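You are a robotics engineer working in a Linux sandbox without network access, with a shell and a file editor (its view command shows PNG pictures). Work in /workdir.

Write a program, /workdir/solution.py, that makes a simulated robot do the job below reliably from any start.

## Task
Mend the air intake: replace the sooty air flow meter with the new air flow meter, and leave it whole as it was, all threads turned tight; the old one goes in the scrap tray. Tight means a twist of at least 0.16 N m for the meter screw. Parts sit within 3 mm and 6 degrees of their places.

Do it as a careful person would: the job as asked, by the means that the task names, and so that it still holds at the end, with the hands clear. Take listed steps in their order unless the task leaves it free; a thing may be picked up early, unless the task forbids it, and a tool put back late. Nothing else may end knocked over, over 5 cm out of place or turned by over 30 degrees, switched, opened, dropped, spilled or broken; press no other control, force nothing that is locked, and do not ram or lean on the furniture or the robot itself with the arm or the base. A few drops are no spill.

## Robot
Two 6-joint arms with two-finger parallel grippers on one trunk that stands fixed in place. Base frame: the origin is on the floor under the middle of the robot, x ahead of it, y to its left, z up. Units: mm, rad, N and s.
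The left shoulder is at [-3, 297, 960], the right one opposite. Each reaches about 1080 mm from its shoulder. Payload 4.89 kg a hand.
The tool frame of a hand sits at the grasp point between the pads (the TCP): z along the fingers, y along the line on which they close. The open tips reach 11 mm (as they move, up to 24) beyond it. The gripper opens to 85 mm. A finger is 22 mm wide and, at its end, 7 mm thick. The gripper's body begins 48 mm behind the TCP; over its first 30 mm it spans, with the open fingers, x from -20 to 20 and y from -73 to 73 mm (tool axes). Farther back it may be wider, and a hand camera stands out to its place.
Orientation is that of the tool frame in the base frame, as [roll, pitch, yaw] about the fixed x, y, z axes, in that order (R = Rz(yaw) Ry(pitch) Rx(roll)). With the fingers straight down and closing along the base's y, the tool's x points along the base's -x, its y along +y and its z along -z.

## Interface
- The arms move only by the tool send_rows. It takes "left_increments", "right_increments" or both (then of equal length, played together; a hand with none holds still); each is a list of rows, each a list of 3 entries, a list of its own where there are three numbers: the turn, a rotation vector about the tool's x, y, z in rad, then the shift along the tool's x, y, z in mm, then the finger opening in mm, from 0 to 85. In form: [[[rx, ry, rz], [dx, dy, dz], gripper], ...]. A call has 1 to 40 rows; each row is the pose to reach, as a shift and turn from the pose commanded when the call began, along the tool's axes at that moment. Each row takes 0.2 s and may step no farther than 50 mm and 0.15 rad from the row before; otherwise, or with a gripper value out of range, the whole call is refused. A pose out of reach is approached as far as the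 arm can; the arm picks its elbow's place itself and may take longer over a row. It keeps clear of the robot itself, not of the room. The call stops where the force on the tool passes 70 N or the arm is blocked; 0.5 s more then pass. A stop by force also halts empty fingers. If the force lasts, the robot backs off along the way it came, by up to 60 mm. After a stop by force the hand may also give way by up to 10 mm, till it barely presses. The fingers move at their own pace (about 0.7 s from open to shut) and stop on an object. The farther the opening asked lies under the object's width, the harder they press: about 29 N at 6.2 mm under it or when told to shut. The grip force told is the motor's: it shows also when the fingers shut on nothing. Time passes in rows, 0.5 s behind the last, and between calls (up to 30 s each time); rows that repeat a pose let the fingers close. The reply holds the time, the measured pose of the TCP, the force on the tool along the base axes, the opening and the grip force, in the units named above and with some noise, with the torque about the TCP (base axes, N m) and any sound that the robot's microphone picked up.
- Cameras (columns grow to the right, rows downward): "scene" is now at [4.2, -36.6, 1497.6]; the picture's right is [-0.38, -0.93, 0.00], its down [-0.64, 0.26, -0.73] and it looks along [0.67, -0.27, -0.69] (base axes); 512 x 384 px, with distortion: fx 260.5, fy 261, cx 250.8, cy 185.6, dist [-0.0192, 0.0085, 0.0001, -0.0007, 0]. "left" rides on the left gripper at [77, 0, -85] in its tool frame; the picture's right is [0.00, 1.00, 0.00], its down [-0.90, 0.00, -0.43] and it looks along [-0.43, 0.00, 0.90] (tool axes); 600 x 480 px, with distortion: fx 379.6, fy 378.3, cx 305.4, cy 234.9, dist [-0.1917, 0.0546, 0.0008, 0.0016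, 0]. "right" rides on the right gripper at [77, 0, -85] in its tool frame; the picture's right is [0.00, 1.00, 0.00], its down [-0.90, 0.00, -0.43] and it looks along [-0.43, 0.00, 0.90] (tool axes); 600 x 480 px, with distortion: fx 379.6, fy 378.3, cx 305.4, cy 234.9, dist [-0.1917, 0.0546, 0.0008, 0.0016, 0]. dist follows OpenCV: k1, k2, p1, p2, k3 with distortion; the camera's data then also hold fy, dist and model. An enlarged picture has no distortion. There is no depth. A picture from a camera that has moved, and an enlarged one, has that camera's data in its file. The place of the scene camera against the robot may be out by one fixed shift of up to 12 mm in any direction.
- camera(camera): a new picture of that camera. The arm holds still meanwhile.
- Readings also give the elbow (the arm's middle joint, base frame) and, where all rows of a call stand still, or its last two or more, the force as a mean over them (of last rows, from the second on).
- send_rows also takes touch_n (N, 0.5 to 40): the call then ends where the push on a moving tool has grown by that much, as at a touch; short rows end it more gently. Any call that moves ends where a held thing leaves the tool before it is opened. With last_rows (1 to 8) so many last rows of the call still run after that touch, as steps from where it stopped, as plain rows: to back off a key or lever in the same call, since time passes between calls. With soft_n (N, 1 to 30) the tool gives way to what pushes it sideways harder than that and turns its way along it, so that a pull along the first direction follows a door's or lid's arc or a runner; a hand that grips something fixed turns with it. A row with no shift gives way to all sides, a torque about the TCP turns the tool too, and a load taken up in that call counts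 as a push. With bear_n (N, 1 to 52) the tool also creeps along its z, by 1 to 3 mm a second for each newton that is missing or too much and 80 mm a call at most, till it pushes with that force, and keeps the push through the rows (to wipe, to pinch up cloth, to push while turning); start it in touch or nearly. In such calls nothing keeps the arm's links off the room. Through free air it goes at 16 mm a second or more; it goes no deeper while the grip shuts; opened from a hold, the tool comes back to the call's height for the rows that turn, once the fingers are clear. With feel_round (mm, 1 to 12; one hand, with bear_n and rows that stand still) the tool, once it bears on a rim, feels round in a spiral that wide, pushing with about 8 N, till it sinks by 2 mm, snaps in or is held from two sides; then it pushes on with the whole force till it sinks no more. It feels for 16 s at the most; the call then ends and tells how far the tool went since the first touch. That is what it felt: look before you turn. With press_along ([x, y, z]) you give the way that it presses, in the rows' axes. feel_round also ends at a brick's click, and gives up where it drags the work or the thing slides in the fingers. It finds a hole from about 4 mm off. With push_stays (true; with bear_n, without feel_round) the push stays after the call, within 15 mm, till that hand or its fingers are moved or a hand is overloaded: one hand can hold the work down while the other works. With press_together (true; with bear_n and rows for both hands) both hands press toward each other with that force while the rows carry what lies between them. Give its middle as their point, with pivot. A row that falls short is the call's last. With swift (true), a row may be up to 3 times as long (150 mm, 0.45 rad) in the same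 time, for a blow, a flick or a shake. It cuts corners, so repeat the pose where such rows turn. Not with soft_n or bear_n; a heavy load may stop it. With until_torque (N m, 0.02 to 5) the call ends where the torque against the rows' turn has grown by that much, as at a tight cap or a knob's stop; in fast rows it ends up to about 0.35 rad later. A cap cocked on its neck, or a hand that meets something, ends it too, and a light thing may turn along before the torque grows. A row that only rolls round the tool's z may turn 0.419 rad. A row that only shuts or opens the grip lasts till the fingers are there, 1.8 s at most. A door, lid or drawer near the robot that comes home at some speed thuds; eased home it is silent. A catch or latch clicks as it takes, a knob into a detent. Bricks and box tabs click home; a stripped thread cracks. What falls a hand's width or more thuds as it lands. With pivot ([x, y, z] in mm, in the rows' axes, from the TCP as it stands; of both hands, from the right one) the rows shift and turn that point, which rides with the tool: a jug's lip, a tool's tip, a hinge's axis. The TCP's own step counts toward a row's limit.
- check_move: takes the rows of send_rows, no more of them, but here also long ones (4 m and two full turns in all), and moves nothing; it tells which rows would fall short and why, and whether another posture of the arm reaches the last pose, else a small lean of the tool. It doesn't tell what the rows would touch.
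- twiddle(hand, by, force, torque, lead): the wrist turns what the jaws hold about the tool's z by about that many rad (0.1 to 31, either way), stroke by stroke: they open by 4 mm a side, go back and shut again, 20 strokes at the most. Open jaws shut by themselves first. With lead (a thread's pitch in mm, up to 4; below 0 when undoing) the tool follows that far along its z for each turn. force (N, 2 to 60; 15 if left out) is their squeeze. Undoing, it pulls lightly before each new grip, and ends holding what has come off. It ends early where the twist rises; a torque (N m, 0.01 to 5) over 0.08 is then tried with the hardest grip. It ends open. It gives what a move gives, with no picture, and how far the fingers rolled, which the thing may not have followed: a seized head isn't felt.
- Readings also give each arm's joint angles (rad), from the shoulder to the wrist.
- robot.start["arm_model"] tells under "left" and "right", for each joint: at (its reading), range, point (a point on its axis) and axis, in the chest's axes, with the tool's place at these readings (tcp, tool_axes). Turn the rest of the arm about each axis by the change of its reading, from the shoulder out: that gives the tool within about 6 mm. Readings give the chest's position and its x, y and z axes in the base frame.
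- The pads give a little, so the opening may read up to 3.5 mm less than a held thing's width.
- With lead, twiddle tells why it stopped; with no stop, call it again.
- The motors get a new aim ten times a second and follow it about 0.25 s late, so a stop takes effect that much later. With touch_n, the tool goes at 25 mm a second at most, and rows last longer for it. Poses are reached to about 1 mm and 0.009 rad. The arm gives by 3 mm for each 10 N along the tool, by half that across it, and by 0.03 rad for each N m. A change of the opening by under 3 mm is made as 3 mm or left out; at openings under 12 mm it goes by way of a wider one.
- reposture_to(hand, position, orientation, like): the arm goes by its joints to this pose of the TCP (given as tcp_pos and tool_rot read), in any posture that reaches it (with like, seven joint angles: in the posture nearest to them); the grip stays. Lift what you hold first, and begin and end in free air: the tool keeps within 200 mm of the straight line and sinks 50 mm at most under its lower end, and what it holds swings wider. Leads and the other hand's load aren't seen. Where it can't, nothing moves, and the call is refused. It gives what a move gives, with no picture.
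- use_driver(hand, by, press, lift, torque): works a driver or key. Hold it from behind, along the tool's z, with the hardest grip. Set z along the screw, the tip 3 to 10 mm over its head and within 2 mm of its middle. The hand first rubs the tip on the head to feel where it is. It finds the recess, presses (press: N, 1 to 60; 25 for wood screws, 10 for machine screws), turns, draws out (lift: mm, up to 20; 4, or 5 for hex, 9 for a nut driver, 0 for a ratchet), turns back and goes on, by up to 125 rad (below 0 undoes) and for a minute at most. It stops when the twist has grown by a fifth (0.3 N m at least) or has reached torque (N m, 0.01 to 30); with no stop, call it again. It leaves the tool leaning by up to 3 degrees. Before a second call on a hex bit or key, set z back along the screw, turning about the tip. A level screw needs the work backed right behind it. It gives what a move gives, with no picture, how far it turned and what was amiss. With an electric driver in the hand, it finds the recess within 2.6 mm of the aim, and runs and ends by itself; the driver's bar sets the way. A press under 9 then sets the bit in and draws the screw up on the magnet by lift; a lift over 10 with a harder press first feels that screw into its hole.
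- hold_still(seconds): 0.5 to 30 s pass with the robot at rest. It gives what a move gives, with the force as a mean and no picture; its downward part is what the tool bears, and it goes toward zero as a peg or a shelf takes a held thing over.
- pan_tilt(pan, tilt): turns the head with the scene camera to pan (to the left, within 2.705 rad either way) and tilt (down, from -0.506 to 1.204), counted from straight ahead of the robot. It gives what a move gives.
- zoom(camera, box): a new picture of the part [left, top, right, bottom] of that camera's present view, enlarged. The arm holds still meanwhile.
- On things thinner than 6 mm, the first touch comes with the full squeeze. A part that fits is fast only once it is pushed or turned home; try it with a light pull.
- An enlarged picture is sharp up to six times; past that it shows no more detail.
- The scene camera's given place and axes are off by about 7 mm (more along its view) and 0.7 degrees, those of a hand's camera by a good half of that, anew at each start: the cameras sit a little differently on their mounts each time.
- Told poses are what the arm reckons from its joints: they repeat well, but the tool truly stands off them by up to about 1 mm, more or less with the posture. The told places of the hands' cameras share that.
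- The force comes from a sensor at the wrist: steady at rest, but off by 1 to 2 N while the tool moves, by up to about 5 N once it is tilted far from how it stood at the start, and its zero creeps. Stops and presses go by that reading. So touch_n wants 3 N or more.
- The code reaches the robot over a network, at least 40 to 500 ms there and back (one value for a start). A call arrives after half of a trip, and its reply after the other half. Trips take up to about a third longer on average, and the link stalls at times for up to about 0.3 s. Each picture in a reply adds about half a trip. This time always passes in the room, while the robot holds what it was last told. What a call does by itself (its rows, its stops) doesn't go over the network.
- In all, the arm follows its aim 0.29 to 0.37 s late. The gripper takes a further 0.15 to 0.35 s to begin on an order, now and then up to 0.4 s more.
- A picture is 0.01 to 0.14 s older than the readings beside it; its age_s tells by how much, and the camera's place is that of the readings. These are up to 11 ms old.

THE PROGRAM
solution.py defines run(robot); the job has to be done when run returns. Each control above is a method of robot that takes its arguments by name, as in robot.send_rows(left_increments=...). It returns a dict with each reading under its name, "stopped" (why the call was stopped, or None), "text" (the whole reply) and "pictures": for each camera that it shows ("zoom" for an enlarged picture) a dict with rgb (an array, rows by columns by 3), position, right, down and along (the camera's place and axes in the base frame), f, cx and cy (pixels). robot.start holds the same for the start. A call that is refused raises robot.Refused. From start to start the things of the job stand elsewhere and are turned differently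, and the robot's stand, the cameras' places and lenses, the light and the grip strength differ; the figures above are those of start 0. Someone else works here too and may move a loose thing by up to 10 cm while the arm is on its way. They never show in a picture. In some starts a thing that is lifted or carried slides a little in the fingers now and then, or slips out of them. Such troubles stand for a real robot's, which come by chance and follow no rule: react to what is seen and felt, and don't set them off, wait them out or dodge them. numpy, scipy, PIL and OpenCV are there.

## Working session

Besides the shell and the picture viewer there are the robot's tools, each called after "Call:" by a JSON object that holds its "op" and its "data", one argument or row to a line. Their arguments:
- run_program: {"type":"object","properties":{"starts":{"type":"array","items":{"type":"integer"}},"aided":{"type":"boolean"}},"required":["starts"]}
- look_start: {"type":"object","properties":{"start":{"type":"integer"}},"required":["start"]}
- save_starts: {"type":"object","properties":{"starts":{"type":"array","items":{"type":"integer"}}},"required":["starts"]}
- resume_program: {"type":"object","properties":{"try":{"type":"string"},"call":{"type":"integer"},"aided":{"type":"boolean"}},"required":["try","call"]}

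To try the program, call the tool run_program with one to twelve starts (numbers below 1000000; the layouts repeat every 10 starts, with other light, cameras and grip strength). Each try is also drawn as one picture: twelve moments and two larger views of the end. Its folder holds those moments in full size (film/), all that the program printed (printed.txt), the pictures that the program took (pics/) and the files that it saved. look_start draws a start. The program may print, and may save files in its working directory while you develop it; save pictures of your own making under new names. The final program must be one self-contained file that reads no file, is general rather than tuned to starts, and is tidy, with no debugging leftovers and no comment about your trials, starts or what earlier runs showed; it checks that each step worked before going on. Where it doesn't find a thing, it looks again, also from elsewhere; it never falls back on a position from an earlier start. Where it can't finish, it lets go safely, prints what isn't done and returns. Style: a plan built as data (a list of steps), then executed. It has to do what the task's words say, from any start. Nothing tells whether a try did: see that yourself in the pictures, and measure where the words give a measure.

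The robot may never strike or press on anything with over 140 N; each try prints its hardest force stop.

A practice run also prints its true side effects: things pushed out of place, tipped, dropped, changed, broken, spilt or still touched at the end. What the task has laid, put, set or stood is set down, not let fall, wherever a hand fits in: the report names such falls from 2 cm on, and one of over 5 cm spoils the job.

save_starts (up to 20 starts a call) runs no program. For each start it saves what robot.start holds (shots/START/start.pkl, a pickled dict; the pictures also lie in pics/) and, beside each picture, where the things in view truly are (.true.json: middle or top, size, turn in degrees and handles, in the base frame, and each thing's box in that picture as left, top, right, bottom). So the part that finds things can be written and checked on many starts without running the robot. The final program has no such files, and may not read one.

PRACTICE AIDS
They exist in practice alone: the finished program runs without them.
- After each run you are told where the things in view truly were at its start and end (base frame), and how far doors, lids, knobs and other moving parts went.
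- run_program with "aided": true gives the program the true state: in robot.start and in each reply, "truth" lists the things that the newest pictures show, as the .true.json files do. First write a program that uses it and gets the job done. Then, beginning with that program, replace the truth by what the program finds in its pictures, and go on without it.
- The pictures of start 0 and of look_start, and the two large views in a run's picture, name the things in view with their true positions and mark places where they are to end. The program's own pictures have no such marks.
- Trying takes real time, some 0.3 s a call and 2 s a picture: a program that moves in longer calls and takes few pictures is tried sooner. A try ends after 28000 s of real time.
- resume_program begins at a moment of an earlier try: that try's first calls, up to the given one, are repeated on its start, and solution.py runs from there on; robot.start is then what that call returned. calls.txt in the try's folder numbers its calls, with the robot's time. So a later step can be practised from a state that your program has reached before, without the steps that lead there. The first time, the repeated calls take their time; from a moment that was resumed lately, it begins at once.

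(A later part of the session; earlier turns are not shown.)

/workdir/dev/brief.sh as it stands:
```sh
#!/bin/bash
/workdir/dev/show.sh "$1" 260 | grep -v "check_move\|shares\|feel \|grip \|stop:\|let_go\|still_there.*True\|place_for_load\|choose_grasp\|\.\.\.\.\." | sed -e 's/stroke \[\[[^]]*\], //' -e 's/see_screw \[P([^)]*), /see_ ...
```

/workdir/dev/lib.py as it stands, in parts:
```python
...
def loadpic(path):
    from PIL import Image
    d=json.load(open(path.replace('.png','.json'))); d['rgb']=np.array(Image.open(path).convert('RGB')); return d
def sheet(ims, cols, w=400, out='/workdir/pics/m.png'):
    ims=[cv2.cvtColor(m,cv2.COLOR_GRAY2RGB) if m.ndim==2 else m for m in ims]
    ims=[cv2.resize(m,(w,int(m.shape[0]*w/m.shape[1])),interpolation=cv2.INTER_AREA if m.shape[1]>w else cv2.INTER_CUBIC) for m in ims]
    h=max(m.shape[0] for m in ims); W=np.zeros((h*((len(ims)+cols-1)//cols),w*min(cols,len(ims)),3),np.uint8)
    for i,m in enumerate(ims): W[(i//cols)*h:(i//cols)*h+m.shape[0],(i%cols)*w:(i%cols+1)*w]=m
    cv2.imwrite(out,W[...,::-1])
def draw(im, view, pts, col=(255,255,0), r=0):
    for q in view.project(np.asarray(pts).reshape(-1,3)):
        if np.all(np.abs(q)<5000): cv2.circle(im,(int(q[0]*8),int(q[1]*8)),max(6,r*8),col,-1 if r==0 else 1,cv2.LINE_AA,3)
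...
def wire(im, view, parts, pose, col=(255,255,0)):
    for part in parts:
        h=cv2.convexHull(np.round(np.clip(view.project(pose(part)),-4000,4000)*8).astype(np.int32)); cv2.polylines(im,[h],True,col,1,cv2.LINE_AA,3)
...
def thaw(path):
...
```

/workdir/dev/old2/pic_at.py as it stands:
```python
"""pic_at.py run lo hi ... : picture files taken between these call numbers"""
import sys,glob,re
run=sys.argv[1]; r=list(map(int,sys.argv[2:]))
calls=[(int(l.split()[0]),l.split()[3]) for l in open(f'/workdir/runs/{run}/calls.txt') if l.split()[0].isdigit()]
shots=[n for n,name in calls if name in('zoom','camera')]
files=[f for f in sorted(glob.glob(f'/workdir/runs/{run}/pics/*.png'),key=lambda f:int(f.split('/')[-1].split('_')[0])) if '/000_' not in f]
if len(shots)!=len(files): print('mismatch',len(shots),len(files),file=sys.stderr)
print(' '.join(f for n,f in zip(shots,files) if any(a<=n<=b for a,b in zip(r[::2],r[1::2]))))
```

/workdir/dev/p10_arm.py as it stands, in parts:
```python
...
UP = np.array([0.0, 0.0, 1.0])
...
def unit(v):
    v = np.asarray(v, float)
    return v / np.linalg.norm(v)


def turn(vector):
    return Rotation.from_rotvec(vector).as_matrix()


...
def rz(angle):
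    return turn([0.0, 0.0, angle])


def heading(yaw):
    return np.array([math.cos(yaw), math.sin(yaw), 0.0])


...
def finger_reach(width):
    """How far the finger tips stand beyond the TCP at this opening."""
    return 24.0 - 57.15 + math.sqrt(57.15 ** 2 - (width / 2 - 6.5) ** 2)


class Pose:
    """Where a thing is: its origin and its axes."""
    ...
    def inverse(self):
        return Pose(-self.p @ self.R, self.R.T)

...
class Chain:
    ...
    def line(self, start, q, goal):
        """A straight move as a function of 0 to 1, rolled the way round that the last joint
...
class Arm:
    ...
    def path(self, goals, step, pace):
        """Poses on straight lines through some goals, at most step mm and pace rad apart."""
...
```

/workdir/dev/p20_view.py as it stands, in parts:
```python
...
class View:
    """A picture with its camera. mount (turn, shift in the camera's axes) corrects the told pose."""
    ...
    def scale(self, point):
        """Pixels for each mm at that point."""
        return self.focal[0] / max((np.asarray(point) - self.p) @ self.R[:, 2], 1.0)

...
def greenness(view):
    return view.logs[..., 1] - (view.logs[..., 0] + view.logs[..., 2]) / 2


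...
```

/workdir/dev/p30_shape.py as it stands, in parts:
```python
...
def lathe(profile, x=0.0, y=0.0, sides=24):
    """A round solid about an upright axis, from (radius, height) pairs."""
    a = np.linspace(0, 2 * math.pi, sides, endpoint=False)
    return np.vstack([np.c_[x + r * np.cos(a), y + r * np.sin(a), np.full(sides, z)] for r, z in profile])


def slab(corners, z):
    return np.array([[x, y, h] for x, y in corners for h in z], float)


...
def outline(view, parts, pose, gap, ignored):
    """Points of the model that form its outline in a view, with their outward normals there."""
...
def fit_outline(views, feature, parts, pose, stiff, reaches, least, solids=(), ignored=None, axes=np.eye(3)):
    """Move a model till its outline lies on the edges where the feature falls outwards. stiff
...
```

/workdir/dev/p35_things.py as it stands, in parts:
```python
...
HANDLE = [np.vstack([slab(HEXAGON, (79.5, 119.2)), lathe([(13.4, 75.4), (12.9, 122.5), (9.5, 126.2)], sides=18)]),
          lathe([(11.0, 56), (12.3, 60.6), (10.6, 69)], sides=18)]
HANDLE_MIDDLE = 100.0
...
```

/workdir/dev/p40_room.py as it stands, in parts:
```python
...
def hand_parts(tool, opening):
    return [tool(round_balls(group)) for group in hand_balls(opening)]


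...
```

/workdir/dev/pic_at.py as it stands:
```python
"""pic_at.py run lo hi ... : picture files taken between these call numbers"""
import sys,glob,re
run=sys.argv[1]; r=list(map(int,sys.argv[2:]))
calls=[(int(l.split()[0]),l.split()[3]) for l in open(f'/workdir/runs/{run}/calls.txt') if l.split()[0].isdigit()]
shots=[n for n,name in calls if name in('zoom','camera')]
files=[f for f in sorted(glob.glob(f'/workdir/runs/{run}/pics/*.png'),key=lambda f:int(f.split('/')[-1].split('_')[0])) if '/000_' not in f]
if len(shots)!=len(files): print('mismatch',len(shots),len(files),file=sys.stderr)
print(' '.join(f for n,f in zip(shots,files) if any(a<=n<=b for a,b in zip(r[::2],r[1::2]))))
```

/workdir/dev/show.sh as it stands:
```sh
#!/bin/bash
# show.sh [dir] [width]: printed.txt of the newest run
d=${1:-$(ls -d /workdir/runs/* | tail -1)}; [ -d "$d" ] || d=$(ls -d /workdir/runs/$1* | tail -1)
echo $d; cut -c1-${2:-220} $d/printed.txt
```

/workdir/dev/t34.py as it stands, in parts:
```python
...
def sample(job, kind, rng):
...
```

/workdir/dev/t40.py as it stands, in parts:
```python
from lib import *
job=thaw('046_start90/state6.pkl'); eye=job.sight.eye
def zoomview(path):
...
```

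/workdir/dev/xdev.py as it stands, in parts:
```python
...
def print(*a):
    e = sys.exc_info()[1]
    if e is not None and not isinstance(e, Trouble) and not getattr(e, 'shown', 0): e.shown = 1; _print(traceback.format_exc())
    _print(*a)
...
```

View /workdir/pics/m.png

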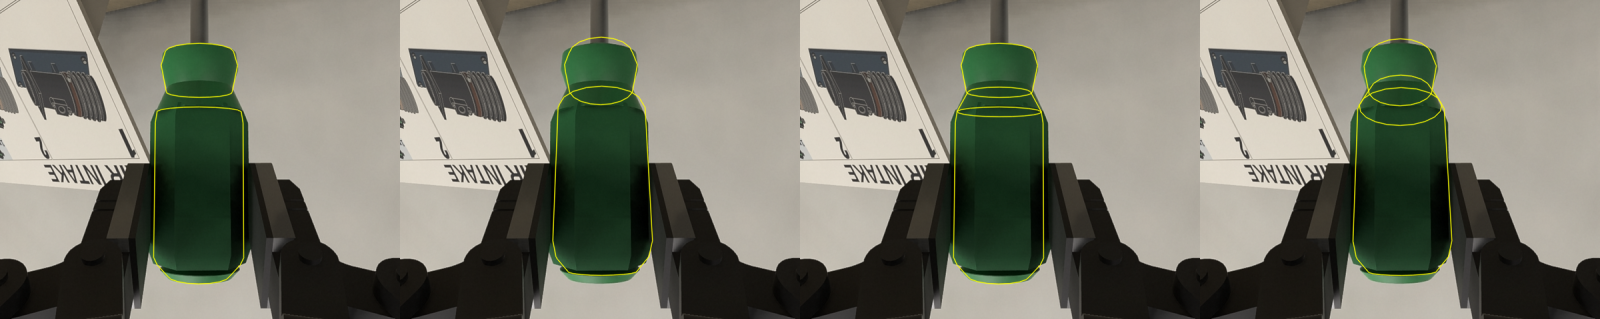

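```bash
cd /workdir/dev; g() { ./brief.sh 046_start$1 175 | grep -v "place_for_load\|take \[\|recover" | grep -B$3 -A$4 -m$5 "$2"; }; g 96 "does not turn" 9 3 3; echo; g 93 "does not turn" 9 8 1;  echo; g 91 "does not turn" 12 8 1
```

```text
[ 202  216.1] inspect_driver [] -> [P([ 1.53  0.2  98.73] y-119.9 t179.7), 0.72]  
[ 205  222.6] see_handle [] -> P([ 0.36 -0.55 97.56] y-119.9 t179.7)  
[ 207  229.7] -4.71, 12, 0.55] -> 12.54 r p=[ 798.1 -247.4  941.8] f=[ 0.6 -0.7  9.1] m=[-0.03 -0.16  0.  ] w=26.8 q5=-2.35 
[ 209  233.7] see_handle [] -> P([ 0.62  0.11 98.35] y-120.0 t179.9)  
[ 210  238.6] -4.71, 12, 0.55] -> 12.55 r p=[ 798.1 -246.9  942.6] f=[ 0.6 -0.3 10.2] m=[-0.1  -0.14  0.  ] w=26.8 q5=-2.36 
[ 212  242.6] see_handle [] -> P([ 0.71 -0.76 97.89] y-119.9 t179.7)  
[ 213  247.4] -4.71, 12, 0.55] -> 16.04 r p=[ 797.5 -246.1  946.1] f=[-1.7  0.5  7.5] m=[-0.04  0.09  0.  ] w=26.8 q5=-2.36 
[ 215  251.2] see_handle [] -> P([ 0.51 -0.33 97.85] y-119.9 t179.8)  
[ 216  256.1] -4.71, 12, 0.55] -> 13.26 r p=[ 797.4 -247.2  943.3] f=[ 0.3 -0.8  9.5] m=[-0.09 -0.03  0.  ] w=26.8 q5=-2.36 
undo the first screw: the driver does not turn the screw out
[ 224  277.1] see_screw 0] -> [ 798.16 -247.76  847.35]  
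[ 227  280.8]   see_handle [] -> P([ 1.12  0.11 98.97] y-119.9 t179.8)  
[ 228  280.8] inspect_driver [] -> [P([ 1.38  0.2  98.97] y-119.9 t179.8), 0.60]  
--
[ 233  293.7] -4.71, 12, 0.55] -> 17.48 r p=[ 797.3 -245.8  946.9] f=[-2.4  1.8  9.1] m=[0.11 0.08 0.01] w=26.8 q5=-2.35 
[ 235  297.4] see_handle [] -> P([ 0.63 -0.29 98.  ] y-119.9 t179.9)  
[ 236  302.4] -4.71, 12, 0.55] -> 18.18 r p=[ 797.3 -246.5  947.6] f=[-3.2  0.8  9.6] m=[0.08 0.17 0.  ] w=26.8 q5=-2.36 
[ 238  306.2] see_handle [] -> P([ 0.4  -0.27 98.13] y-120.0 t179.8)  
[ 239  311.0] -4.71, 12, 0.55] -> 15.81 r p=[ 797.4 -246.9  945.2] f=[ 0.3 -0.3  8.6] m=[-0.11 -0.18  0.  ] w=26.8 q5=-2.35 
[ 241  314.8] see_handle [] -> P([ 0.38 -0.16 97.88] y-120.0 t179.7)  
[ 242  319.7] -4.71, 12, 0.55] -> 16.39 r p=[ 798.1 -247.2  945.8] f=[-0.1 -0.1  9.2] m=[-0.13 -0.12  0.  ] w=26.8 q5=-2.36 
[ 244  323.5] see_handle [] -> P([ 0.82 -0.52 98.13] y-119.8 t179.7)  
[ 245  328.4] -4.71, 12, 0.55] -> 16.49 r p=[ 798.4 -246.7  945.9] f=[ 0.4 -0.3  9.3] m=[-0.11 -0.07  0.02] w=26.8 q5=-2.35 
undo the first screw: the driver does not turn the screw out
[ 253  349.1] see_screw 0] -> [ 798.52 -247.86  850.23]  
[ 256  352.6]   see_handle [] -> P([ 1.08  0.05 98.49] y-120.0 t179.8)  
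[ 257  352.6] inspect_driver [] -> [P([ 1.43  0.13 98.49] y-120.0 t179.8), 0.61]  
--
[ 287  430.5] -4.71, 12, 0.55] -> 13.49 r p=[ 821.  -293.2  943.4] f=[ 0.6 -0.7  9.4] m=[-0.01 -0.14  0.  ] w=26.8 q5=-2.36 
[ 289  434.7] see_handle [] -> P([ 0.33 -0.61 97.72] y-120.0 t179.6)  
[ 290  439.6] -4.71, 12, 0.55] -> 17.08 r p=[ 820.5 -292.5  947. ] f=[-1.3  0.8  7.4] m=[0.1  0.01 0.  ] w=26.8 q5=-2.36 
[ 292  443.4] see_handle [] -> P([ 0.97 -0.49 97.77] y-119.9 t179.7)  
[ 293  448.2] -4.71, 12, 0.55] -> 14.69 r p=[ 821.8 -293.3  944.6] f=[ 0.6 -0.7  7.2] m=[-0.01 -0.26  0.01] w=26.8 q5=-2.35 
[ 295  452.0] see_handle [] -> P([ 0.7  -0.55 97.77] y-119.9 t179.7)  
[ 296  456.9] -4.71, 12, 0.55] -> 17.98 r p=[ 821.3 -291.5  947.9] f=[-2.6  0.5  9.7] m=[0.07 0.06 0.01] w=26.8 q5=-2.35 
[ 298  460.6] see_handle [] -> P([ 0.4  -0.6  97.82] y-120.0 t179.7)  
[ 299  465.5] -4.71, 12, 0.55] -> 15.69 r p=[ 821.1 -293.3  945.6] f=[ 0.  -1.7  8.8] m=[-0.26 -0.15  0.  ] w=26.8 q5=-2.36 
undo the second screw: the driver does not turn the screw out
[ 310  481.7] see_screw 1] -> [ 821.28 -293.55  849.39]  
[ 313  486.9]   see_handle [] -> P([ 0.65 -0.46 98.14] y-119.9 t179.8)  
[ 314  486.9] inspect_driver [] -> [P([ 0.86 -0.22 98.14] y-119.9 t179.8), 0.93]  

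[ 146  240.0] -4.71, 12, 0.55] -> 12.15 r p=[ 833.6 -211.1  942.9] f=[ 0.3 -1.8  8.7] m=[-0.36 -0.04  0.01] w=26.7 q5=-2.36 
[ 148  243.7] see_handle [] -> P([ 2.48  0.11 98.72] y180.0 t178.5)  
[ 149  248.5] -4.71, 12, 0.55] -> 12.75 r p=[ 834.  -210.5  943.5] f=[-1.9 -0.7  8.3] m=[-0.22  0.17  0.01] w=26.7 q5=-2.36 
[ 151  252.2] see_handle [] -> P([ 0.37 -0.14 97.34] y-179.9 t179.6)  
[ 152  257.0] -4.71, 12, 0.55] -> 16.81 r p=[ 834.1 -210.4  945.7] f=[-1.1  0.4  9.8] m=[-0.16  0.15  0.02] w=26.7 q5=-2.36 
[ 154  260.6] see_handle [] -> P([ 0.76  0.11 97.42] y179.9 t179.3)  
[ 155  265.5] -4.71, 12, 0.55] -> 14.35 r p=[ 834.5 -210.8  943.2] f=[ 0.  -2.4  9.7] m=[-0.38 -0.03 -0.01] w=26.7 q5=-2.35 
[ 157  269.2] see_handle [] -> P([ 1.64 -0.59 98.11] y180.0 t179.0)  
[ 158  274.0] -4.71, 12, 0.55] -> 14.26 r p=[ 834.1 -211.1  943.9] f=[ 0.1 -2.   9.2] m=[-0.43 -0.06  0.01] w=26.7 q5=-2.36 
undo the first screw: the driver does not turn the screw out
[ 166  294.4] see_screw 0] -> [ 834.41 -211.9   847.8 ]  
[ 169  298.3]   see_handle [] -> P([ 0.44 -0.16 98.06] y180.0 t179.5)  
[ 170  298.3] inspect_driver [] -> [P([ 0.56  0.14 98.06] y180.0 t179.5), 0.94]  
[ 173  304.8] see_handle [] -> P([ 0.76 -0.25 97.19] y180.0 t179.4)  
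[ 175  311.1] -4.71, 12, 0.55] -> 16.05 r p=[ 834.1 -211.7  944.8] f=[-1.3  0.3  8.6] m=[-0.1   0.06  0.01] w=26.7 q5=-2.35 
[ 177  314.8] see_handle [] -> P([ 0.4  -0.33 97.04] y-179.9 t179.5)  
[ 178  319.6] -4.71, 12, 0.55] -> 16.15 r p=[ 834.3 -211.8  944.9] f=[-1.4  0.4 10.1] m=[-0.1   0.04  0.02] w=26.7 q5=-2.36 
[ 180  323.3] see_handle [] -> P([ 0.46 -0.33 97.17] y180.0 t179.5)  

[ 539  954.2] tighten [] -> True r p=[ 799.  -247.6  941.4] f=[-1.7 -0.7  9.5] m=[0.   0.09 0.22] w=26.9 q5=2.40 
[ 541  959.1] ==== 14 drive the second screw tight
[ 544  963.5]   see_handle [] -> P([-0.91 -0.39 98.32] y-180.0 t179.2)  
[ 545  963.5] inspect_driver [] -> [P([-0.35 -0.12 98.32] y-180.0 t179.2), 0.92]  
[ 548  973.8] see_handle [] -> P([-0.46  0.57 98.1 ] y-180.0 t179.5)  
[ 550  981.5] 4.71, 14, 0.14] -> 15.37 r p=[ 822.5 -293.   945.6] f=[-1.7  1.6  9.8] m=[ 0.03 -0.01 -0.03] w=26.9 q5=2.35 
[ 552  985.5] see_handle [] -> P([ -2.3   -0.12 100.84] y-179.9 t178.5)  
[ 553  991.2] 4.71, 14, 0.14] -> 12.42 r p=[ 822.5 -293.1  945.2] f=[-1.3  0.6  8.5] m=[ 0.14 -0.05  0.03] w=26.9 q5=2.36 
[ 555  995.3] see_handle [] -> P([-0.19  0.51 98.14] y-179.9 t179.6)  
[ 556 1005.1] 4.71, 35, 0.14] -> 14.45 r p=[ 822.6 -293.1  944.5] f=[-2.1 -0.3  9.3] m=[ 0.11 -0.03  0.01] w=26.9 q5=2.36 
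[ 558 1009.2] see_handle [] -> P([ -2.92  -0.18 101.44] y-180.0 t178.1)  
[ 559 1014.8] 4.71, 14, 0.14] -> 10.52 r p=[ 822.9 -293.2  943.9] f=[-0.9  1.6  8.5] m=[ 0.23 -0.11 -0.01] w=26.9 q5=2.35 
drive the second screw tight: the driver does not turn the screw down
[ 570 1036.8] see_screw 1] -> [ 821.93 -293.78  846.1 ]  
[ 573 1042.9]   see_handle [] -> P([ 0.16  0.54 99.08] y180.0 t179.7)  
[ 574 1042.9] inspect_driver [] -> [P([ 0.36  0.59 99.08] y180.0 t179.7), 0.88]  
[ 577 1049.5] see_handle [] -> P([-0.59  0.59 97.33] y-179.9 t179.4)  
[ 579 1061.3] 4.71, 35, 0.14] -> 13.96 r p=[ 822.  -293.2  943.2] f=[0.2 0.1 8.8] m=[ 0.09 -0.13  0.  ] w=26.9 q5=2.35 
[ 581 1065.4] see_handle [] -> P([ 0.01  0.92 98.73] y-180.0 t179.5)  
[ 582 1071.1] 4.71, 14, 0.14] -> 11.97 r p=[ 821.5 -293.6  942.6] f=[2.4 1.7 8.8] m=[ 0.12 -0.17  0.02] w=26.9 q5=2.36 
[ 584 1075.4] see_handle [] -> P([ -1.54   0.15 100.91] y-179.9 t178.9)  
```

```bash
cd /workdir/dev; cat > t41.py <<'EOF'
from lib import *
job=thaw('046_start90/state6.pkl'); eye=job.sight.eye
import subprocess
files=subprocess.check_output('python3 pic_at.py 046_start90 182 197',shell=True).decode().split(); print(files)
V=[View(loadpic(f),eye.mount) for f in files]
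guess=Pose([416.01,-115.8,754.17], rz(math.radians(-60))@turn([math.pi/2,0,0]))
best=[]
for a in np.radians(np.arange(0,60,10)):
    for yaw in (-60,30,120,210):
        g=Pose([416.01,-115.8,754.17], rz(math.radians(yaw))@turn([math.pi/2,0,0])@rz(a))
        best.append(fit_outline(V,greenness,HANDLE,g,(0.3,0.3,0.3,8,8,8),(5,4,3,2,1.5,1,0.6),0.05))
pose,share=max(best,key=lambda b:b[1]); print(pose,share,pose.R)
ims=[]
for v in V:
    # rectified side view: plane through the axis, facing the camera
    ax=pose.R[:,2]; side=unit(np.cross(ax,v.p-pose(90*UP)))
    z,r=np.meshgrid(np.arange(48,132,0.1),np.arange(-20,20,0.1))
    pts=pose.p+z[...,None]*ax+r[...,None]*side
    im=v.sample(v.rgb,pts).copy()
    for k in range(50,131,10): cv2.line(im,(int((k-48)*10),0),(int((k-48)*10),12),(255,255,0),1); cv2.putText(im,str(k),(int((k-48)*10)-10,25),0,0.4,(255,255,0))
    for k in (-15,-10,10,15): cv2.line(im,(0,int((k+20)*10)),(840,int((k+20)*10)),(255,0,0),1)
    print('view angle', math.degrees(math.acos(unit(v.p-pose(90*UP))@ax)), v.scale(pose(90*UP)))
    ims.append(im)
sheet(ims,2,840)
EOF
python3 t41.py
```

```text
['/workdir/runs/046_start90/pics/216_zoom.png', '/workdir/runs/046_start90/pics/219_zoom.png', '/workdir/runs/046_start90/pics/222_zoom.png', '/workdir/runs/046_start90/pics/230_zoom.png']
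P([ 415.971 -115.605  754.063] y120.5 t90.3) 0.6908734052993131 [[-0.507  0.003  0.862]
 [ 0.862  0.004  0.507]
 [-0.002  1.    -0.004]]
view angle 97.81857842900317 3.3562355910215906
view angle 139.39744731456545 3.3343461319355967
view angle 84.49887606235029 3.394276917602578
view angle 80.9093039581006 4.696839566813462
```

View /workdir/pics/m.png

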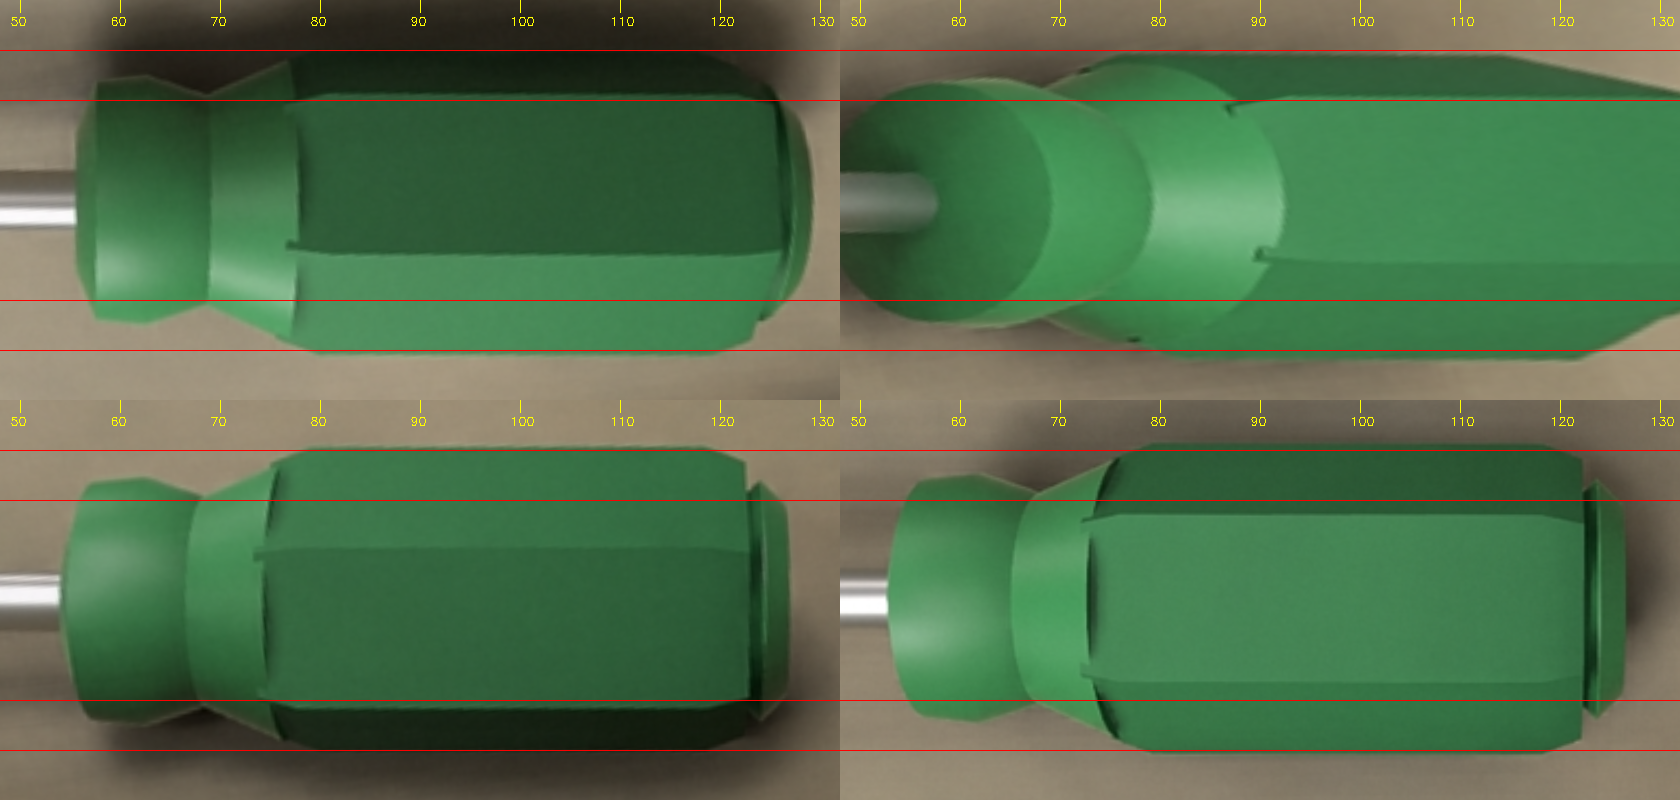

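```bash
cd /workdir/dev; cat > t42.py <<'EOF'
from lib import *
import re, glob, os
out=[]
for run in sorted(glob.glob('/workdir/runs/04[36]_start*')):
    name=run.split('/')[-1]
    if not os.path.exists(run+'/state3.pkl'): continue
    eye=thaw(name+'/state3.pkl').sight.eye
    calls=[(int(l.split()[0]),l.split()[3]) for l in open(run+'/calls.txt') if l.split()[0].isdigit()]
    shots=[n for n,nm in calls if nm in('zoom','camera')]
    files=[f for f in sorted(glob.glob(run+'/pics/*.png'),key=lambda f:int(f.split('/')[-1].split('_')[0])) if '/000_' not in f]
    if len(shots)!=len(files): print('mismatch',name,len(shots),len(files)); continue
    at=dict(zip(shots,files)); w=27; grasp=0
    for l in open(run+'/printed.txt'):
        m=re.search(r'take \[driver, G\(w([\d.]+) z\[(.*?)\]',l)
        if m: grasp+=1; gz=[float(x) for x in m[2].split()]
        m=re.search(r'grip \[0.00\] -> ([\d.]+) r',l)
        if m: w=float(m[1])
        m=re.match(r'\[ *(\d+) .*see_handle \[\] -> P\(\[(.*?)\] y(\S+) t([\d.]+)\)',l)
        if m: out.append(dict(run=name,call=int(m[1]),file=at[int(m[1])],p=[float(x) for x in m[2].split()],tilt=float(m[4]),w=w,grasp=grasp,lean=math.degrees(math.acos(-gz[2])),mount=eye.mount,in_tool=(eye.in_tool.p,eye.in_tool.R)))
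pickle.dump(out,open('handles.pkl','wb')); print(len(out))
for key,g in itertools.groupby(out,key=lambda o:(o['run'],o['grasp'])):
    g=list(g); print(key[0][-2:],key[1],'w',g[0]['w'],'lean',round(g[0]['lean']),'|',' '.join(f"{o['p'][2]:.0f}"+('' if abs(180-o['tilt']-o['lean'])<2 else f"/{180-o['tilt']:.0f}") for o in g))
EOF
python3 t42.py | cut -c1-170
```

```text
760
80 1 w 26.8 lean 20 | 98
81 1 w 26.8 lean 24 | 97 98
81 2 w 27.6 lean 0 | 98 98 98 98 97 98 97 97 97 97 97 97 97 97 97 97 97 98 97 97 97 97
81 3 w 27.1 lean 0 | 98 98 97 98 98 97 97 98 97 98 98 97 97 97 97 97 97 97 97 97 97
81 4 w 30.8 lean 45 | 92 93
81 5 w 26.8 lean 24 | 97 98
82 1 w 27.2 lean 30 | 96 96
82 2 w 27.2 lean 0 | 98 98 97 97 98 97 100/3 101/3 101/3 100/3 100/3 101/3 101/3 100/3 101/3 100/3 100/3 100/3 100/3 100/3 100/3 100/3 100/3 100/4 100/3
82 3 w 26.8 lean 0 | 98 98 98 99 98 98 99 98 98 98 97 98 97 98 97 97 98 97 98 98
82 4 w 26.8 lean 30 | 97 97
82 5 w 26.8 lean 30 | 97 98/28
82 6 w 26.8 lean 30 | 96 97
83 1 w 27.0 lean 20 | 98 98
83 2 w 27.0 lean 0 | 98 99 99 99 98 98 98 99 98 99 99 99 98 98 99 98 99 98 98 98 98 99
83 3 w 27.4 lean 0 | 100 99 100 100 100 100 100 100 100 100 100 100 100 99 99 99 99 99 99 99 99 99
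83 4 w 27.7 lean 20 | 99 99 104
83 5 w 27.4 lean 35 | 92 92
84 1 w 26.8 lean 24 | 97 102
84 2 w 27.2 lean 0 | 99 99 99 98 99 98 98 99 98 98 99 98 99 98 98 98 98 98 99 98 98 98
84 3 w 26.8 lean 0 | 99 99 100 98 99 99 99 99 98 99 99 98 99 99 99 99 98 99 100 99 99 99
84 4 w 30.8 lean 45 | 94 95/42
84 5 w 26.8 lean 24 | 97 97
84 6 w 26.8 lean 24 | 97 98
84 7 w 26.8 lean 24 | 98 97
84 8 w 26.8 lean 24 | 97 98
84 9 w 26.8 lean 24 | 97 97
84 10 w 26.8 lean 24 | 97 98
84 11 w 26.8 lean 24 | 97 97
84 12 w 26.8 lean 24 | 97 97
84 13 w 26.8 lean 24 | 97
85 1 w 26.9 lean 14 | 99 101
85 2 w 26.9 lean 0 | 99
85 3 w 30.8 lean 75 | 43 42
85 4 w 26.9 lean 0 | 99
85 5 w 30.8 lean 60 | 71 68
85 6 w 26.9 lean 0 | 99 99 98 98 98 98 98 98 98 97 98 98 97 98 98 97 98 98 98 98 98 98
85 7 w 26.9 lean 0 | 98 99 98 99 98 98 98 98 99 96 98 98 98 98 98 98 98 98 98 99 98 98 98
85 8 w 27.2 lean 14 | 99
85 9 w 30.8 lean 75 | 42 42
85 10 w 26.9 lean 14 | 99 98
86 1 w 26.8 lean 24 | 115 119
86 2 w 27.2 lean 0 | 97 97
86 3 w 30.8 lean 75 | 48 48
86 4 w 27.2 lean 0 | 98 98 98 97 97 97 98 98 97 97 97 97 97 97 97 97 97 97 96 96 97 97
86 5 w 28.8 lean 0 | 98 98 99/2 98/2 98/2 98/2 99 98 99 99 99 98 98 98 98 98 98 98 98 98 98 97
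86 6 w 28.1 lean 24 | 96 98
87 1 w 30.8 lean 45 | 91 100/36
87 2 w 26.8 lean 0 | 99 99 99 99 99 98 99 99 98 99 99 99 99 99 99 99 99 99 98 98 99 99
87 3 w 26.8 lean 0 | 98 98 99 99 99 99 99 99 99 99 99 98 98 99 98 99 98 98 99 98 98
87 4 w 30.8 lean 45 | 88 89
88 1 w 26.9 lean 14 | 97 102
88 2 w 27.3 lean 0 | 98 98
89 1 w 27.3 lean 24 | 99 101
89 2 w 27.3 lean 0 | 100 100 100 100 100 100 99 99 99 98 98 99 99 99 99 99 98 99 99 99 99 99
89 3 w 27.5 lean 0 | 99 99 100 99 99 99 99 98 99 99 98 99 98 99 98 99 98 98 98 99 99 98
89 4 w 27.3 lean 24 | 97 97
90 1 w 26.9 lean 20 | 98
90 3 w 30.8 lean 60 | 70 98/40 97/40 97/40 97/40 96/40
91 1 w 26.9 lean 24 | 98 97
91 2 w 26.9 lean 0 | 98 98 98 98 98 97 98 98 98 98 98 98 97 97 97 98 98 97 97 97 97 99
91 3 w 26.9 lean 0 | 99 99 98 98 99 100 99 99 98 98 98 98 101 98 101 99 97 99 101 98 97
91 4 w 26.9 lean 24 | 98 98
92 1 w 26.6 lean 30 | 96 96
93 1 w 26.7 lean 24 | 97 97
93 2 w 28.4 lean 0 | 99 99 99 100 100 99 97 97 98 98 97 97 97 97 97 98 97 97 98 97 98 97 97 97
93 3 w 28.1 lean 0 | 99 99 99 99 99 99 99 99 100 98 98 99 98 98 99 98 99 98 99 98
93 4 w 28.4 lean 24 | 98 98
94 1 w 27.2 lean 24 | 97 97
94 2 w 26.9 lean 0 | 98 99 98 97 97 98 97 98 98 98 98 99 98 98 98 97 98 97 98 97 98 98
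94 3 w 27.2 lean 0 | 99 99 99 98 99 98 98 98 100 100 98 98 98 98 98 98 99 98 98 98 98 98 98
94 4 w 27.2 lean 24 | 98 98
95 1 w 27.2 lean 14 | 100 100
95 2 w 30.8 lean 60 | 71 72 72 88/49
95 3 w 27.2 lean 0 | 101 100 100 101 101 101 100 101 100 101 100 100 100 100 101 100 100 100 100 100 100 99
95 4 w 26.9 lean 0 | 101 101 101 101 101 101 101 101 101 101 101 101 101 99 99 100 99 100 100 99 99
95 5 w 26.9 lean 14 | 100
95 7 w 30.8 lean 75 | 41 42
95 8 w 26.9 lean 14 | 99 100 100
95 9 w 26.9 lean 14 | 99 100 100
95 10 w 26.9 lean 14 | 100 103 103
95 11 w 26.9 lean 14 | 100
95 12 w 30.8 lean 60 | 71 101/36 100/36
96 1 w 26.8 lean 24 | 98 98
96 2 w 26.8 lean 0 | 99 99 98 98 98 98 99 98 98 98 98 98 98 98 98 98 98 98 98 98 98 98 98 98 98 98 97 97 98 98 99
96 3 w 26.8 lean 0 | 99 99 99 99 99 99 99 98 98 98 99 98 98 98 99 99 99 98 99 99 99
96 4 w 26.8 lean 24 | 98 99
97 1 w 26.9 lean 55 | 71 74
97 2 w 26.9 lean 0 | 99 98 98 98 98 98 98 98 98 98 98 98 98 98 98 98 97 98 98 97 97
99 1 w 26.8 lean 24 | 98 98
99 2 w 27.2 lean 0 | 99 98 99 99 99 98 99 98 99 100/3 100/3 100/4 100/3 99/3 100/3 100/3 100/3 100/3 99/3 100/3
99 3 w 26.8 lean 0 | 99 101/3
99 4 w 30.8 lean 45 | 93 93
99 5 w 26.8 lean 0 | 99
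99 6 w 30.8 lean 45 | 92 102/36
99 7 w 27.2 lean 0 | 99 99 99 99 99 99
```

```bash
cd /workdir/dev; cat > t43.py <<'EOF'
from lib import *
import sys
D=pickle.load(open('handles.pkl','rb'))
def hexa(r): return [r * heading(k * math.pi / 3)[:2] for k in range(6)]
def model(a=(11.7,56.3,12.3,62.3,10.4,68.6,13.5,76,15.3,79.3,119,13.8,75.6,122.7,11.8,124,9.5,126.4)):
    return [lathe([a[0:2],a[2:4],a[4:6]],sides=24), lathe([a[4:6],a[6:8]],sides=24),
            np.vstack([slab(hexa(a[8]),a[9:11]),slab(hexa(a[11]),a[12:14])]), lathe([a[14:16],a[16:18]],sides=24)]
def load(o):
    v=View(loadpic(o['file']),o['mount']); tool=Pose(v.told_p,v.told_R)@Pose(*o['in_tool']).inverse()
    lean=math.radians(o['lean']); R=turn([0,lean,0])@np.diag([-1.,1,-1])@rz(0 if o['w']<29 else math.pi/6)
    mid=Pose([0,0,finger_reach(o['w'])],R)@Pose([0,0,0]); 
    tips=(HANDLE_MIDDLE+2-14*math.cos(lean)**8)
    mid=Pose(np.array([0,0,finger_reach(o['w'])-13.0])+R[:,2]*(HANDLE_MIDDLE-tips),R)
    v.hand=hand_parts(tool,o['w'])[:2]
    return v,tool,mid
middle=Pose(HANDLE_MIDDLE*UP)
if __name__=='__main__':
    sel=[o for o in D if (o['run'][-2:],o['grasp']) in (('90',3),('95',12),('95',2),('87',1),('99',6))]+[o for o in D if (o['run'][-2:],o['grasp'])==('91',3)][10:18]+[o for o in D if (o['run'][-2:],o['grasp'])==('82',2)][4:8]
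    parts=[middle.inverse()(p) for p in model()]; ims=[]
    for o in sel:
        v,tool,mid=load(o); res=[]
        for l in (0,-0.2,0.2):
            for z in (0,8):
                g=tool@Pose(mid.p-z*mid.R[:,2],turn([0,l,0])@mid.R)
                f=fit_outline([v],greenness,parts,g,[0.01,0.2,0.01,8,0.5,8],(6,4,3,2,1.5,1,0.6,0.4),0.05,axes=tool.R)
                res.append((f[1],tool.inverse()@f[0]@middle.inverse(),f[0]))
        res.sort(key=lambda r:-r[0])
        print(o['run'][-2:],o['call'],o['p'],o['tilt'],'|',' '.join(f"{r[0]:.2f}:{r[1].p[0]:.1f},{r[1].p[2]:.1f}/{180-math.degrees(r[1].tilt):.1f}" for r in res[:4]))
        im=v.rgb.copy(); wire(im,v,parts,res[0][2]); ims.append(im[:,130:470])
    sheet(ims[::2],7,240)
EOF
python3 t43.py
```

```text
87 91 [71.39, 0.87, 91.09] 137.1 | 0.75:67.0,92.3/39.8 0.74:67.0,92.3/39.8 0.73:66.8,92.4/39.7 0.71:72.5,87.3/45.8
87 94 [62.2, 1.13, 100.06] 144.3 | 0.78:67.5,91.8/40.3 0.78:67.5,91.8/40.3 0.78:67.7,91.6/40.5 0.77:72.4,87.4/45.5
90 201 [89.35, 0.08, 69.68] 119.3 | 0.91:89.4,68.0/62.6 0.91:89.4,68.0/62.7 0.91:89.5,67.7/62.9 0.91:89.6,67.6/62.9
90 208 [68.09, 0.19, 97.54] 140.5 | 0.75:85.0,75.3/58.5 0.75:84.9,75.4/58.3 0.72:84.0,76.9/57.2 0.66:76.0,88.9/47.0
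90 215 [68.6, -0.05, 97.0] 140.0 | 0.85:85.7,74.1/59.2 0.85:85.7,74.0/59.3 0.85:85.0,75.4/58.4 0.84:85.0,75.4/58.4
90 222 [68.22, -0.27, 97.11] 140.3 | 0.84:86.4,72.9/60.1 0.84:86.0,73.6/59.6 0.84:86.4,72.9/60.1 0.83:85.7,74.2/59.2
90 229 [68.27, 0.19, 96.69] 140.1 | 0.85:86.3,73.1/59.9 0.85:85.9,73.9/59.4 0.85:86.8,72.2/60.5 0.85:86.7,72.4/60.4
90 236 [68.27, 0.19, 96.46] 140.0 | 0.90:86.1,73.4/59.8 0.89:86.9,72.0/60.7 0.89:87.1,71.6/61.0 0.88:87.2,71.5/61.0
95 134 [89.53, -0.84, 71.49] 120.1 | 0.96:89.2,69.2/62.0 0.95:89.3,69.0/62.2 0.95:89.3,69.0/62.2 0.94:89.4,68.8/62.4
95 141 [88.87, -1.21, 71.84] 120.5 | 0.78:88.2,70.4/61.4 0.78:88.3,70.3/61.5 0.77:88.2,70.5/61.3 0.58:79.2,86.5/49.7
95 149 [88.61, -0.6, 71.6] 120.5 | 0.77:88.2,70.4/61.4 0.77:88.2,70.4/61.4 0.76:88.2,70.5/61.4 0.62:81.3,84.1/52.1
95 157 [77.97, -0.23, 87.86] 131.3 | 0.79:88.2,70.4/61.4 0.78:88.2,70.4/61.4 0.78:88.1,70.6/61.3 0.63:81.1,84.3/52.0
95 1035 [89.34, 0.32, 71.46] 120.1 | 0.89:89.5,68.6/62.5 0.89:89.5,68.6/62.5 0.89:89.6,68.4/62.6 0.89:89.4,68.8/62.3
95 1042 [65.04, 0.05, 100.65] 144.0 | 0.79:88.3,70.4/61.5 0.79:88.4,70.3/61.6 0.79:88.4,70.3/61.6 0.77:88.5,70.2/61.7
95 1049 [65.45, 0.08, 99.96] 143.6 | 0.81:89.7,68.2/62.8 0.81:89.9,67.8/63.1 0.81:89.9,67.7/63.1 0.81:89.8,67.9/63.0
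99 327 [70.9, 0.07, 92.32] 135.7 | 0.76:70.4,92.2/45.5 0.73:70.7,92.0/45.8 0.73:70.8,91.9/45.9 0.72:70.7,92.0/45.8
99 334 [58.9, 0.28, 101.57] 144.0 | 0.71:60.1,101.3/36.9 0.70:60.0,101.4/36.9 0.69:61.2,100.4/38.1 0.62:66.7,95.1/43.8
91 544 [-0.91, -0.39, 98.32] 179.2 | 0.87:-0.2,100.9/1.2 0.87:-0.2,100.8/1.2 0.87:-0.2,100.9/1.2 0.87:-0.2,100.9/1.2
91 548 [-0.46, 0.57, 98.1] 179.5 | 0.72:0.1,100.9/1.4 0.72:0.1,100.8/1.4 0.72:0.1,100.9/1.4 0.71:0.1,100.8/1.4
91 552 [-2.3, -0.12, 100.84] 178.5 | 0.65:0.4,100.9/1.6 0.65:0.3,100.9/1.6 0.65:0.4,100.9/1.6 0.65:0.4,100.9/1.6
91 555 [-0.19, 0.51, 98.14] 179.6 | 0.64:0.5,100.8/1.7 0.64:0.6,100.8/1.8 0.64:0.5,100.8/1.7 0.64:0.5,100.8/1.7
91 558 [-2.92, -0.18, 101.44] 178.1 | 0.66:0.3,101.0/1.7 0.65:0.5,101.0/1.8 0.65:0.2,101.1/1.6 0.65:0.4,101.0/1.7
91 573 [0.16, 0.54, 99.08] 179.7 | 0.71:0.3,100.8/1.7 0.71:0.3,100.8/1.6 0.71:0.4,100.8/1.7 0.71:0.4,100.8/1.7
91 577 [-0.59, 0.59, 97.33] 179.4 | 0.68:0.2,100.8/1.4 0.68:0.2,100.8/1.5 0.68:0.2,100.8/1.5 0.68:0.2,100.8/1.5
91 581 [0.01, 0.92, 98.73] 179.5 | 0.67:0.4,100.9/1.7 0.66:0.4,101.0/1.7 0.66:0.4,101.0/1.7 0.66:0.6,100.9/1.8
82 199 [-0.95, 0.29, 97.58] 179.2 | 0.86:-0.3,100.5/1.6 0.86:-0.3,100.5/1.6 0.86:-0.3,100.5/1.6 0.86:-0.3,100.5/1.6
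82 202 [-0.97, 0.14, 97.39] 179.2 | 0.84:-0.2,100.5/1.7 0.84:-0.2,100.5/1.7 0.84:-0.2,100.5/1.7 0.84:-0.2,100.5/1.7
82 205 [1.32, -0.25, 100.05] 177.1 | 0.86:-0.2,100.5/1.8 0.86:-0.2,100.5/1.8 0.85:-0.2,100.5/1.8 0.85:-0.2,100.5/1.7
82 210 [1.27, 0.03, 100.57] 177.1 | 0.85:-0.3,100.7/1.7 0.85:-0.3,100.7/1.7 0.85:-0.2,100.7/1.8 0.85:-0.2,100.7/1.8
```

View /workdir/pics/m.png

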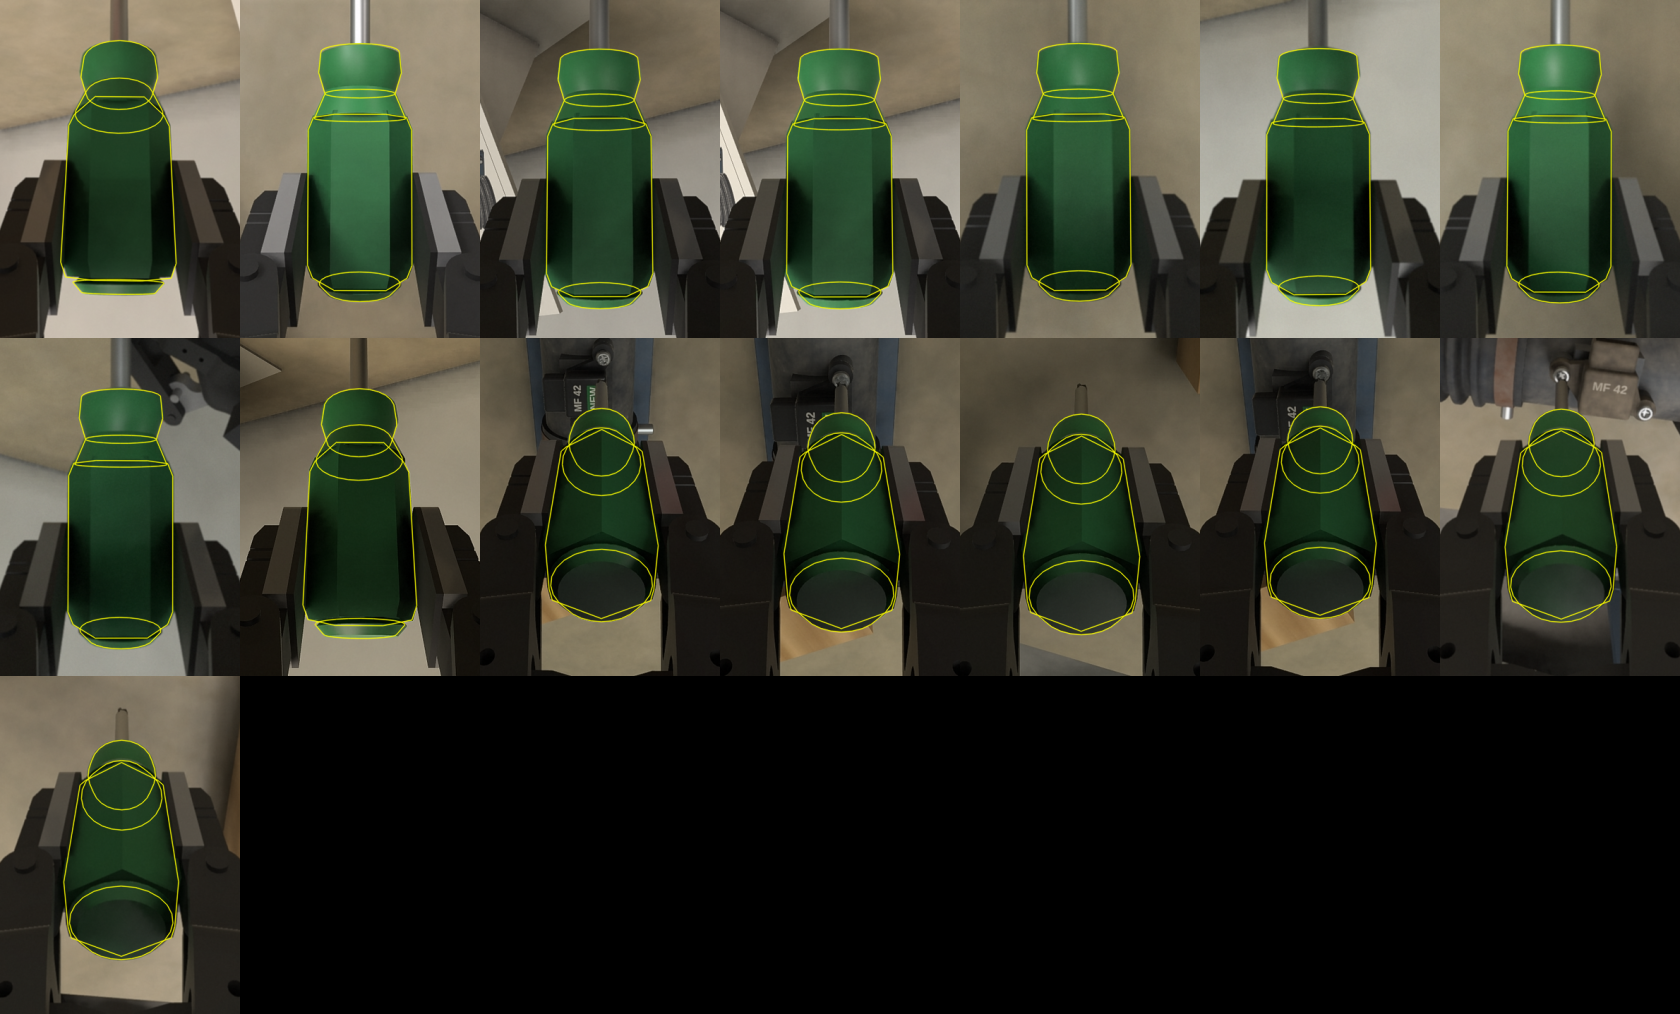

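```bash
cd /workdir/dev; cat > t44.py <<'EOF'
from t43 import *
firsts=[next(g) for k,g in itertools.groupby(D,key=lambda o:(o['run'],o['grasp']))]
sel=[o for o in firsts if o['lean']<1][::4][:4]+[o for o in firsts if 20<o['lean']<26][::6][:2]
parts=[middle.inverse()(p) for p in model()]; ims=[]
for o in sel:
    v,tool,mid=load(o)
    f=fit_outline([v],greenness,parts,tool@mid,[0.005,0.003,0.005,0.3,0.5,0.3],(1.5,1,0.6),0.05,axes=tool.R)
    g=np.clip(greenness(v)*400+60,0,255).astype(np.uint8); im=cv2.cvtColor(g,cv2.COLOR_GRAY2RGB)
    pts,_=outline(v,parts,f[0],5,0); draw(im,v,pts,(255,0,0)); ims.append(im[30:470,160:440]); print(o['run'],mid.p,tool.inverse()@f[0]@middle.inverse(),f[1])
sheet(ims,3,560)
EOF
python3 t44.py
```

```text
043_start81 [ 0.     0.    -1.468] P([ 0.078  0.385 98.142] y179.9 t179.8) 0.7298245614035088
043_start83 [ 0.    0.   -1.43] P([-0.424 -0.294 98.729] y179.9 t179.6) 0.8566433566433567
043_start85 [ 0.     0.    -1.424] P([-0.171  0.403 99.087] y-180.0 t179.9) 0.8530465949820788
043_start86 [ 0.     0.    -1.443] P([ 0.148 -0.325 98.111] y-180.0 t179.9) 0.8848920863309353
043_start81 [-1.9    0.     6.411] P([39.538  0.043 97.189] y-180.0 t155.5) 0.8104575163398693
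043_start84 [-1.9    0.     6.411] P([39.842  0.892 97.944] y180.0 t155.5) 0.7792207792207793
```

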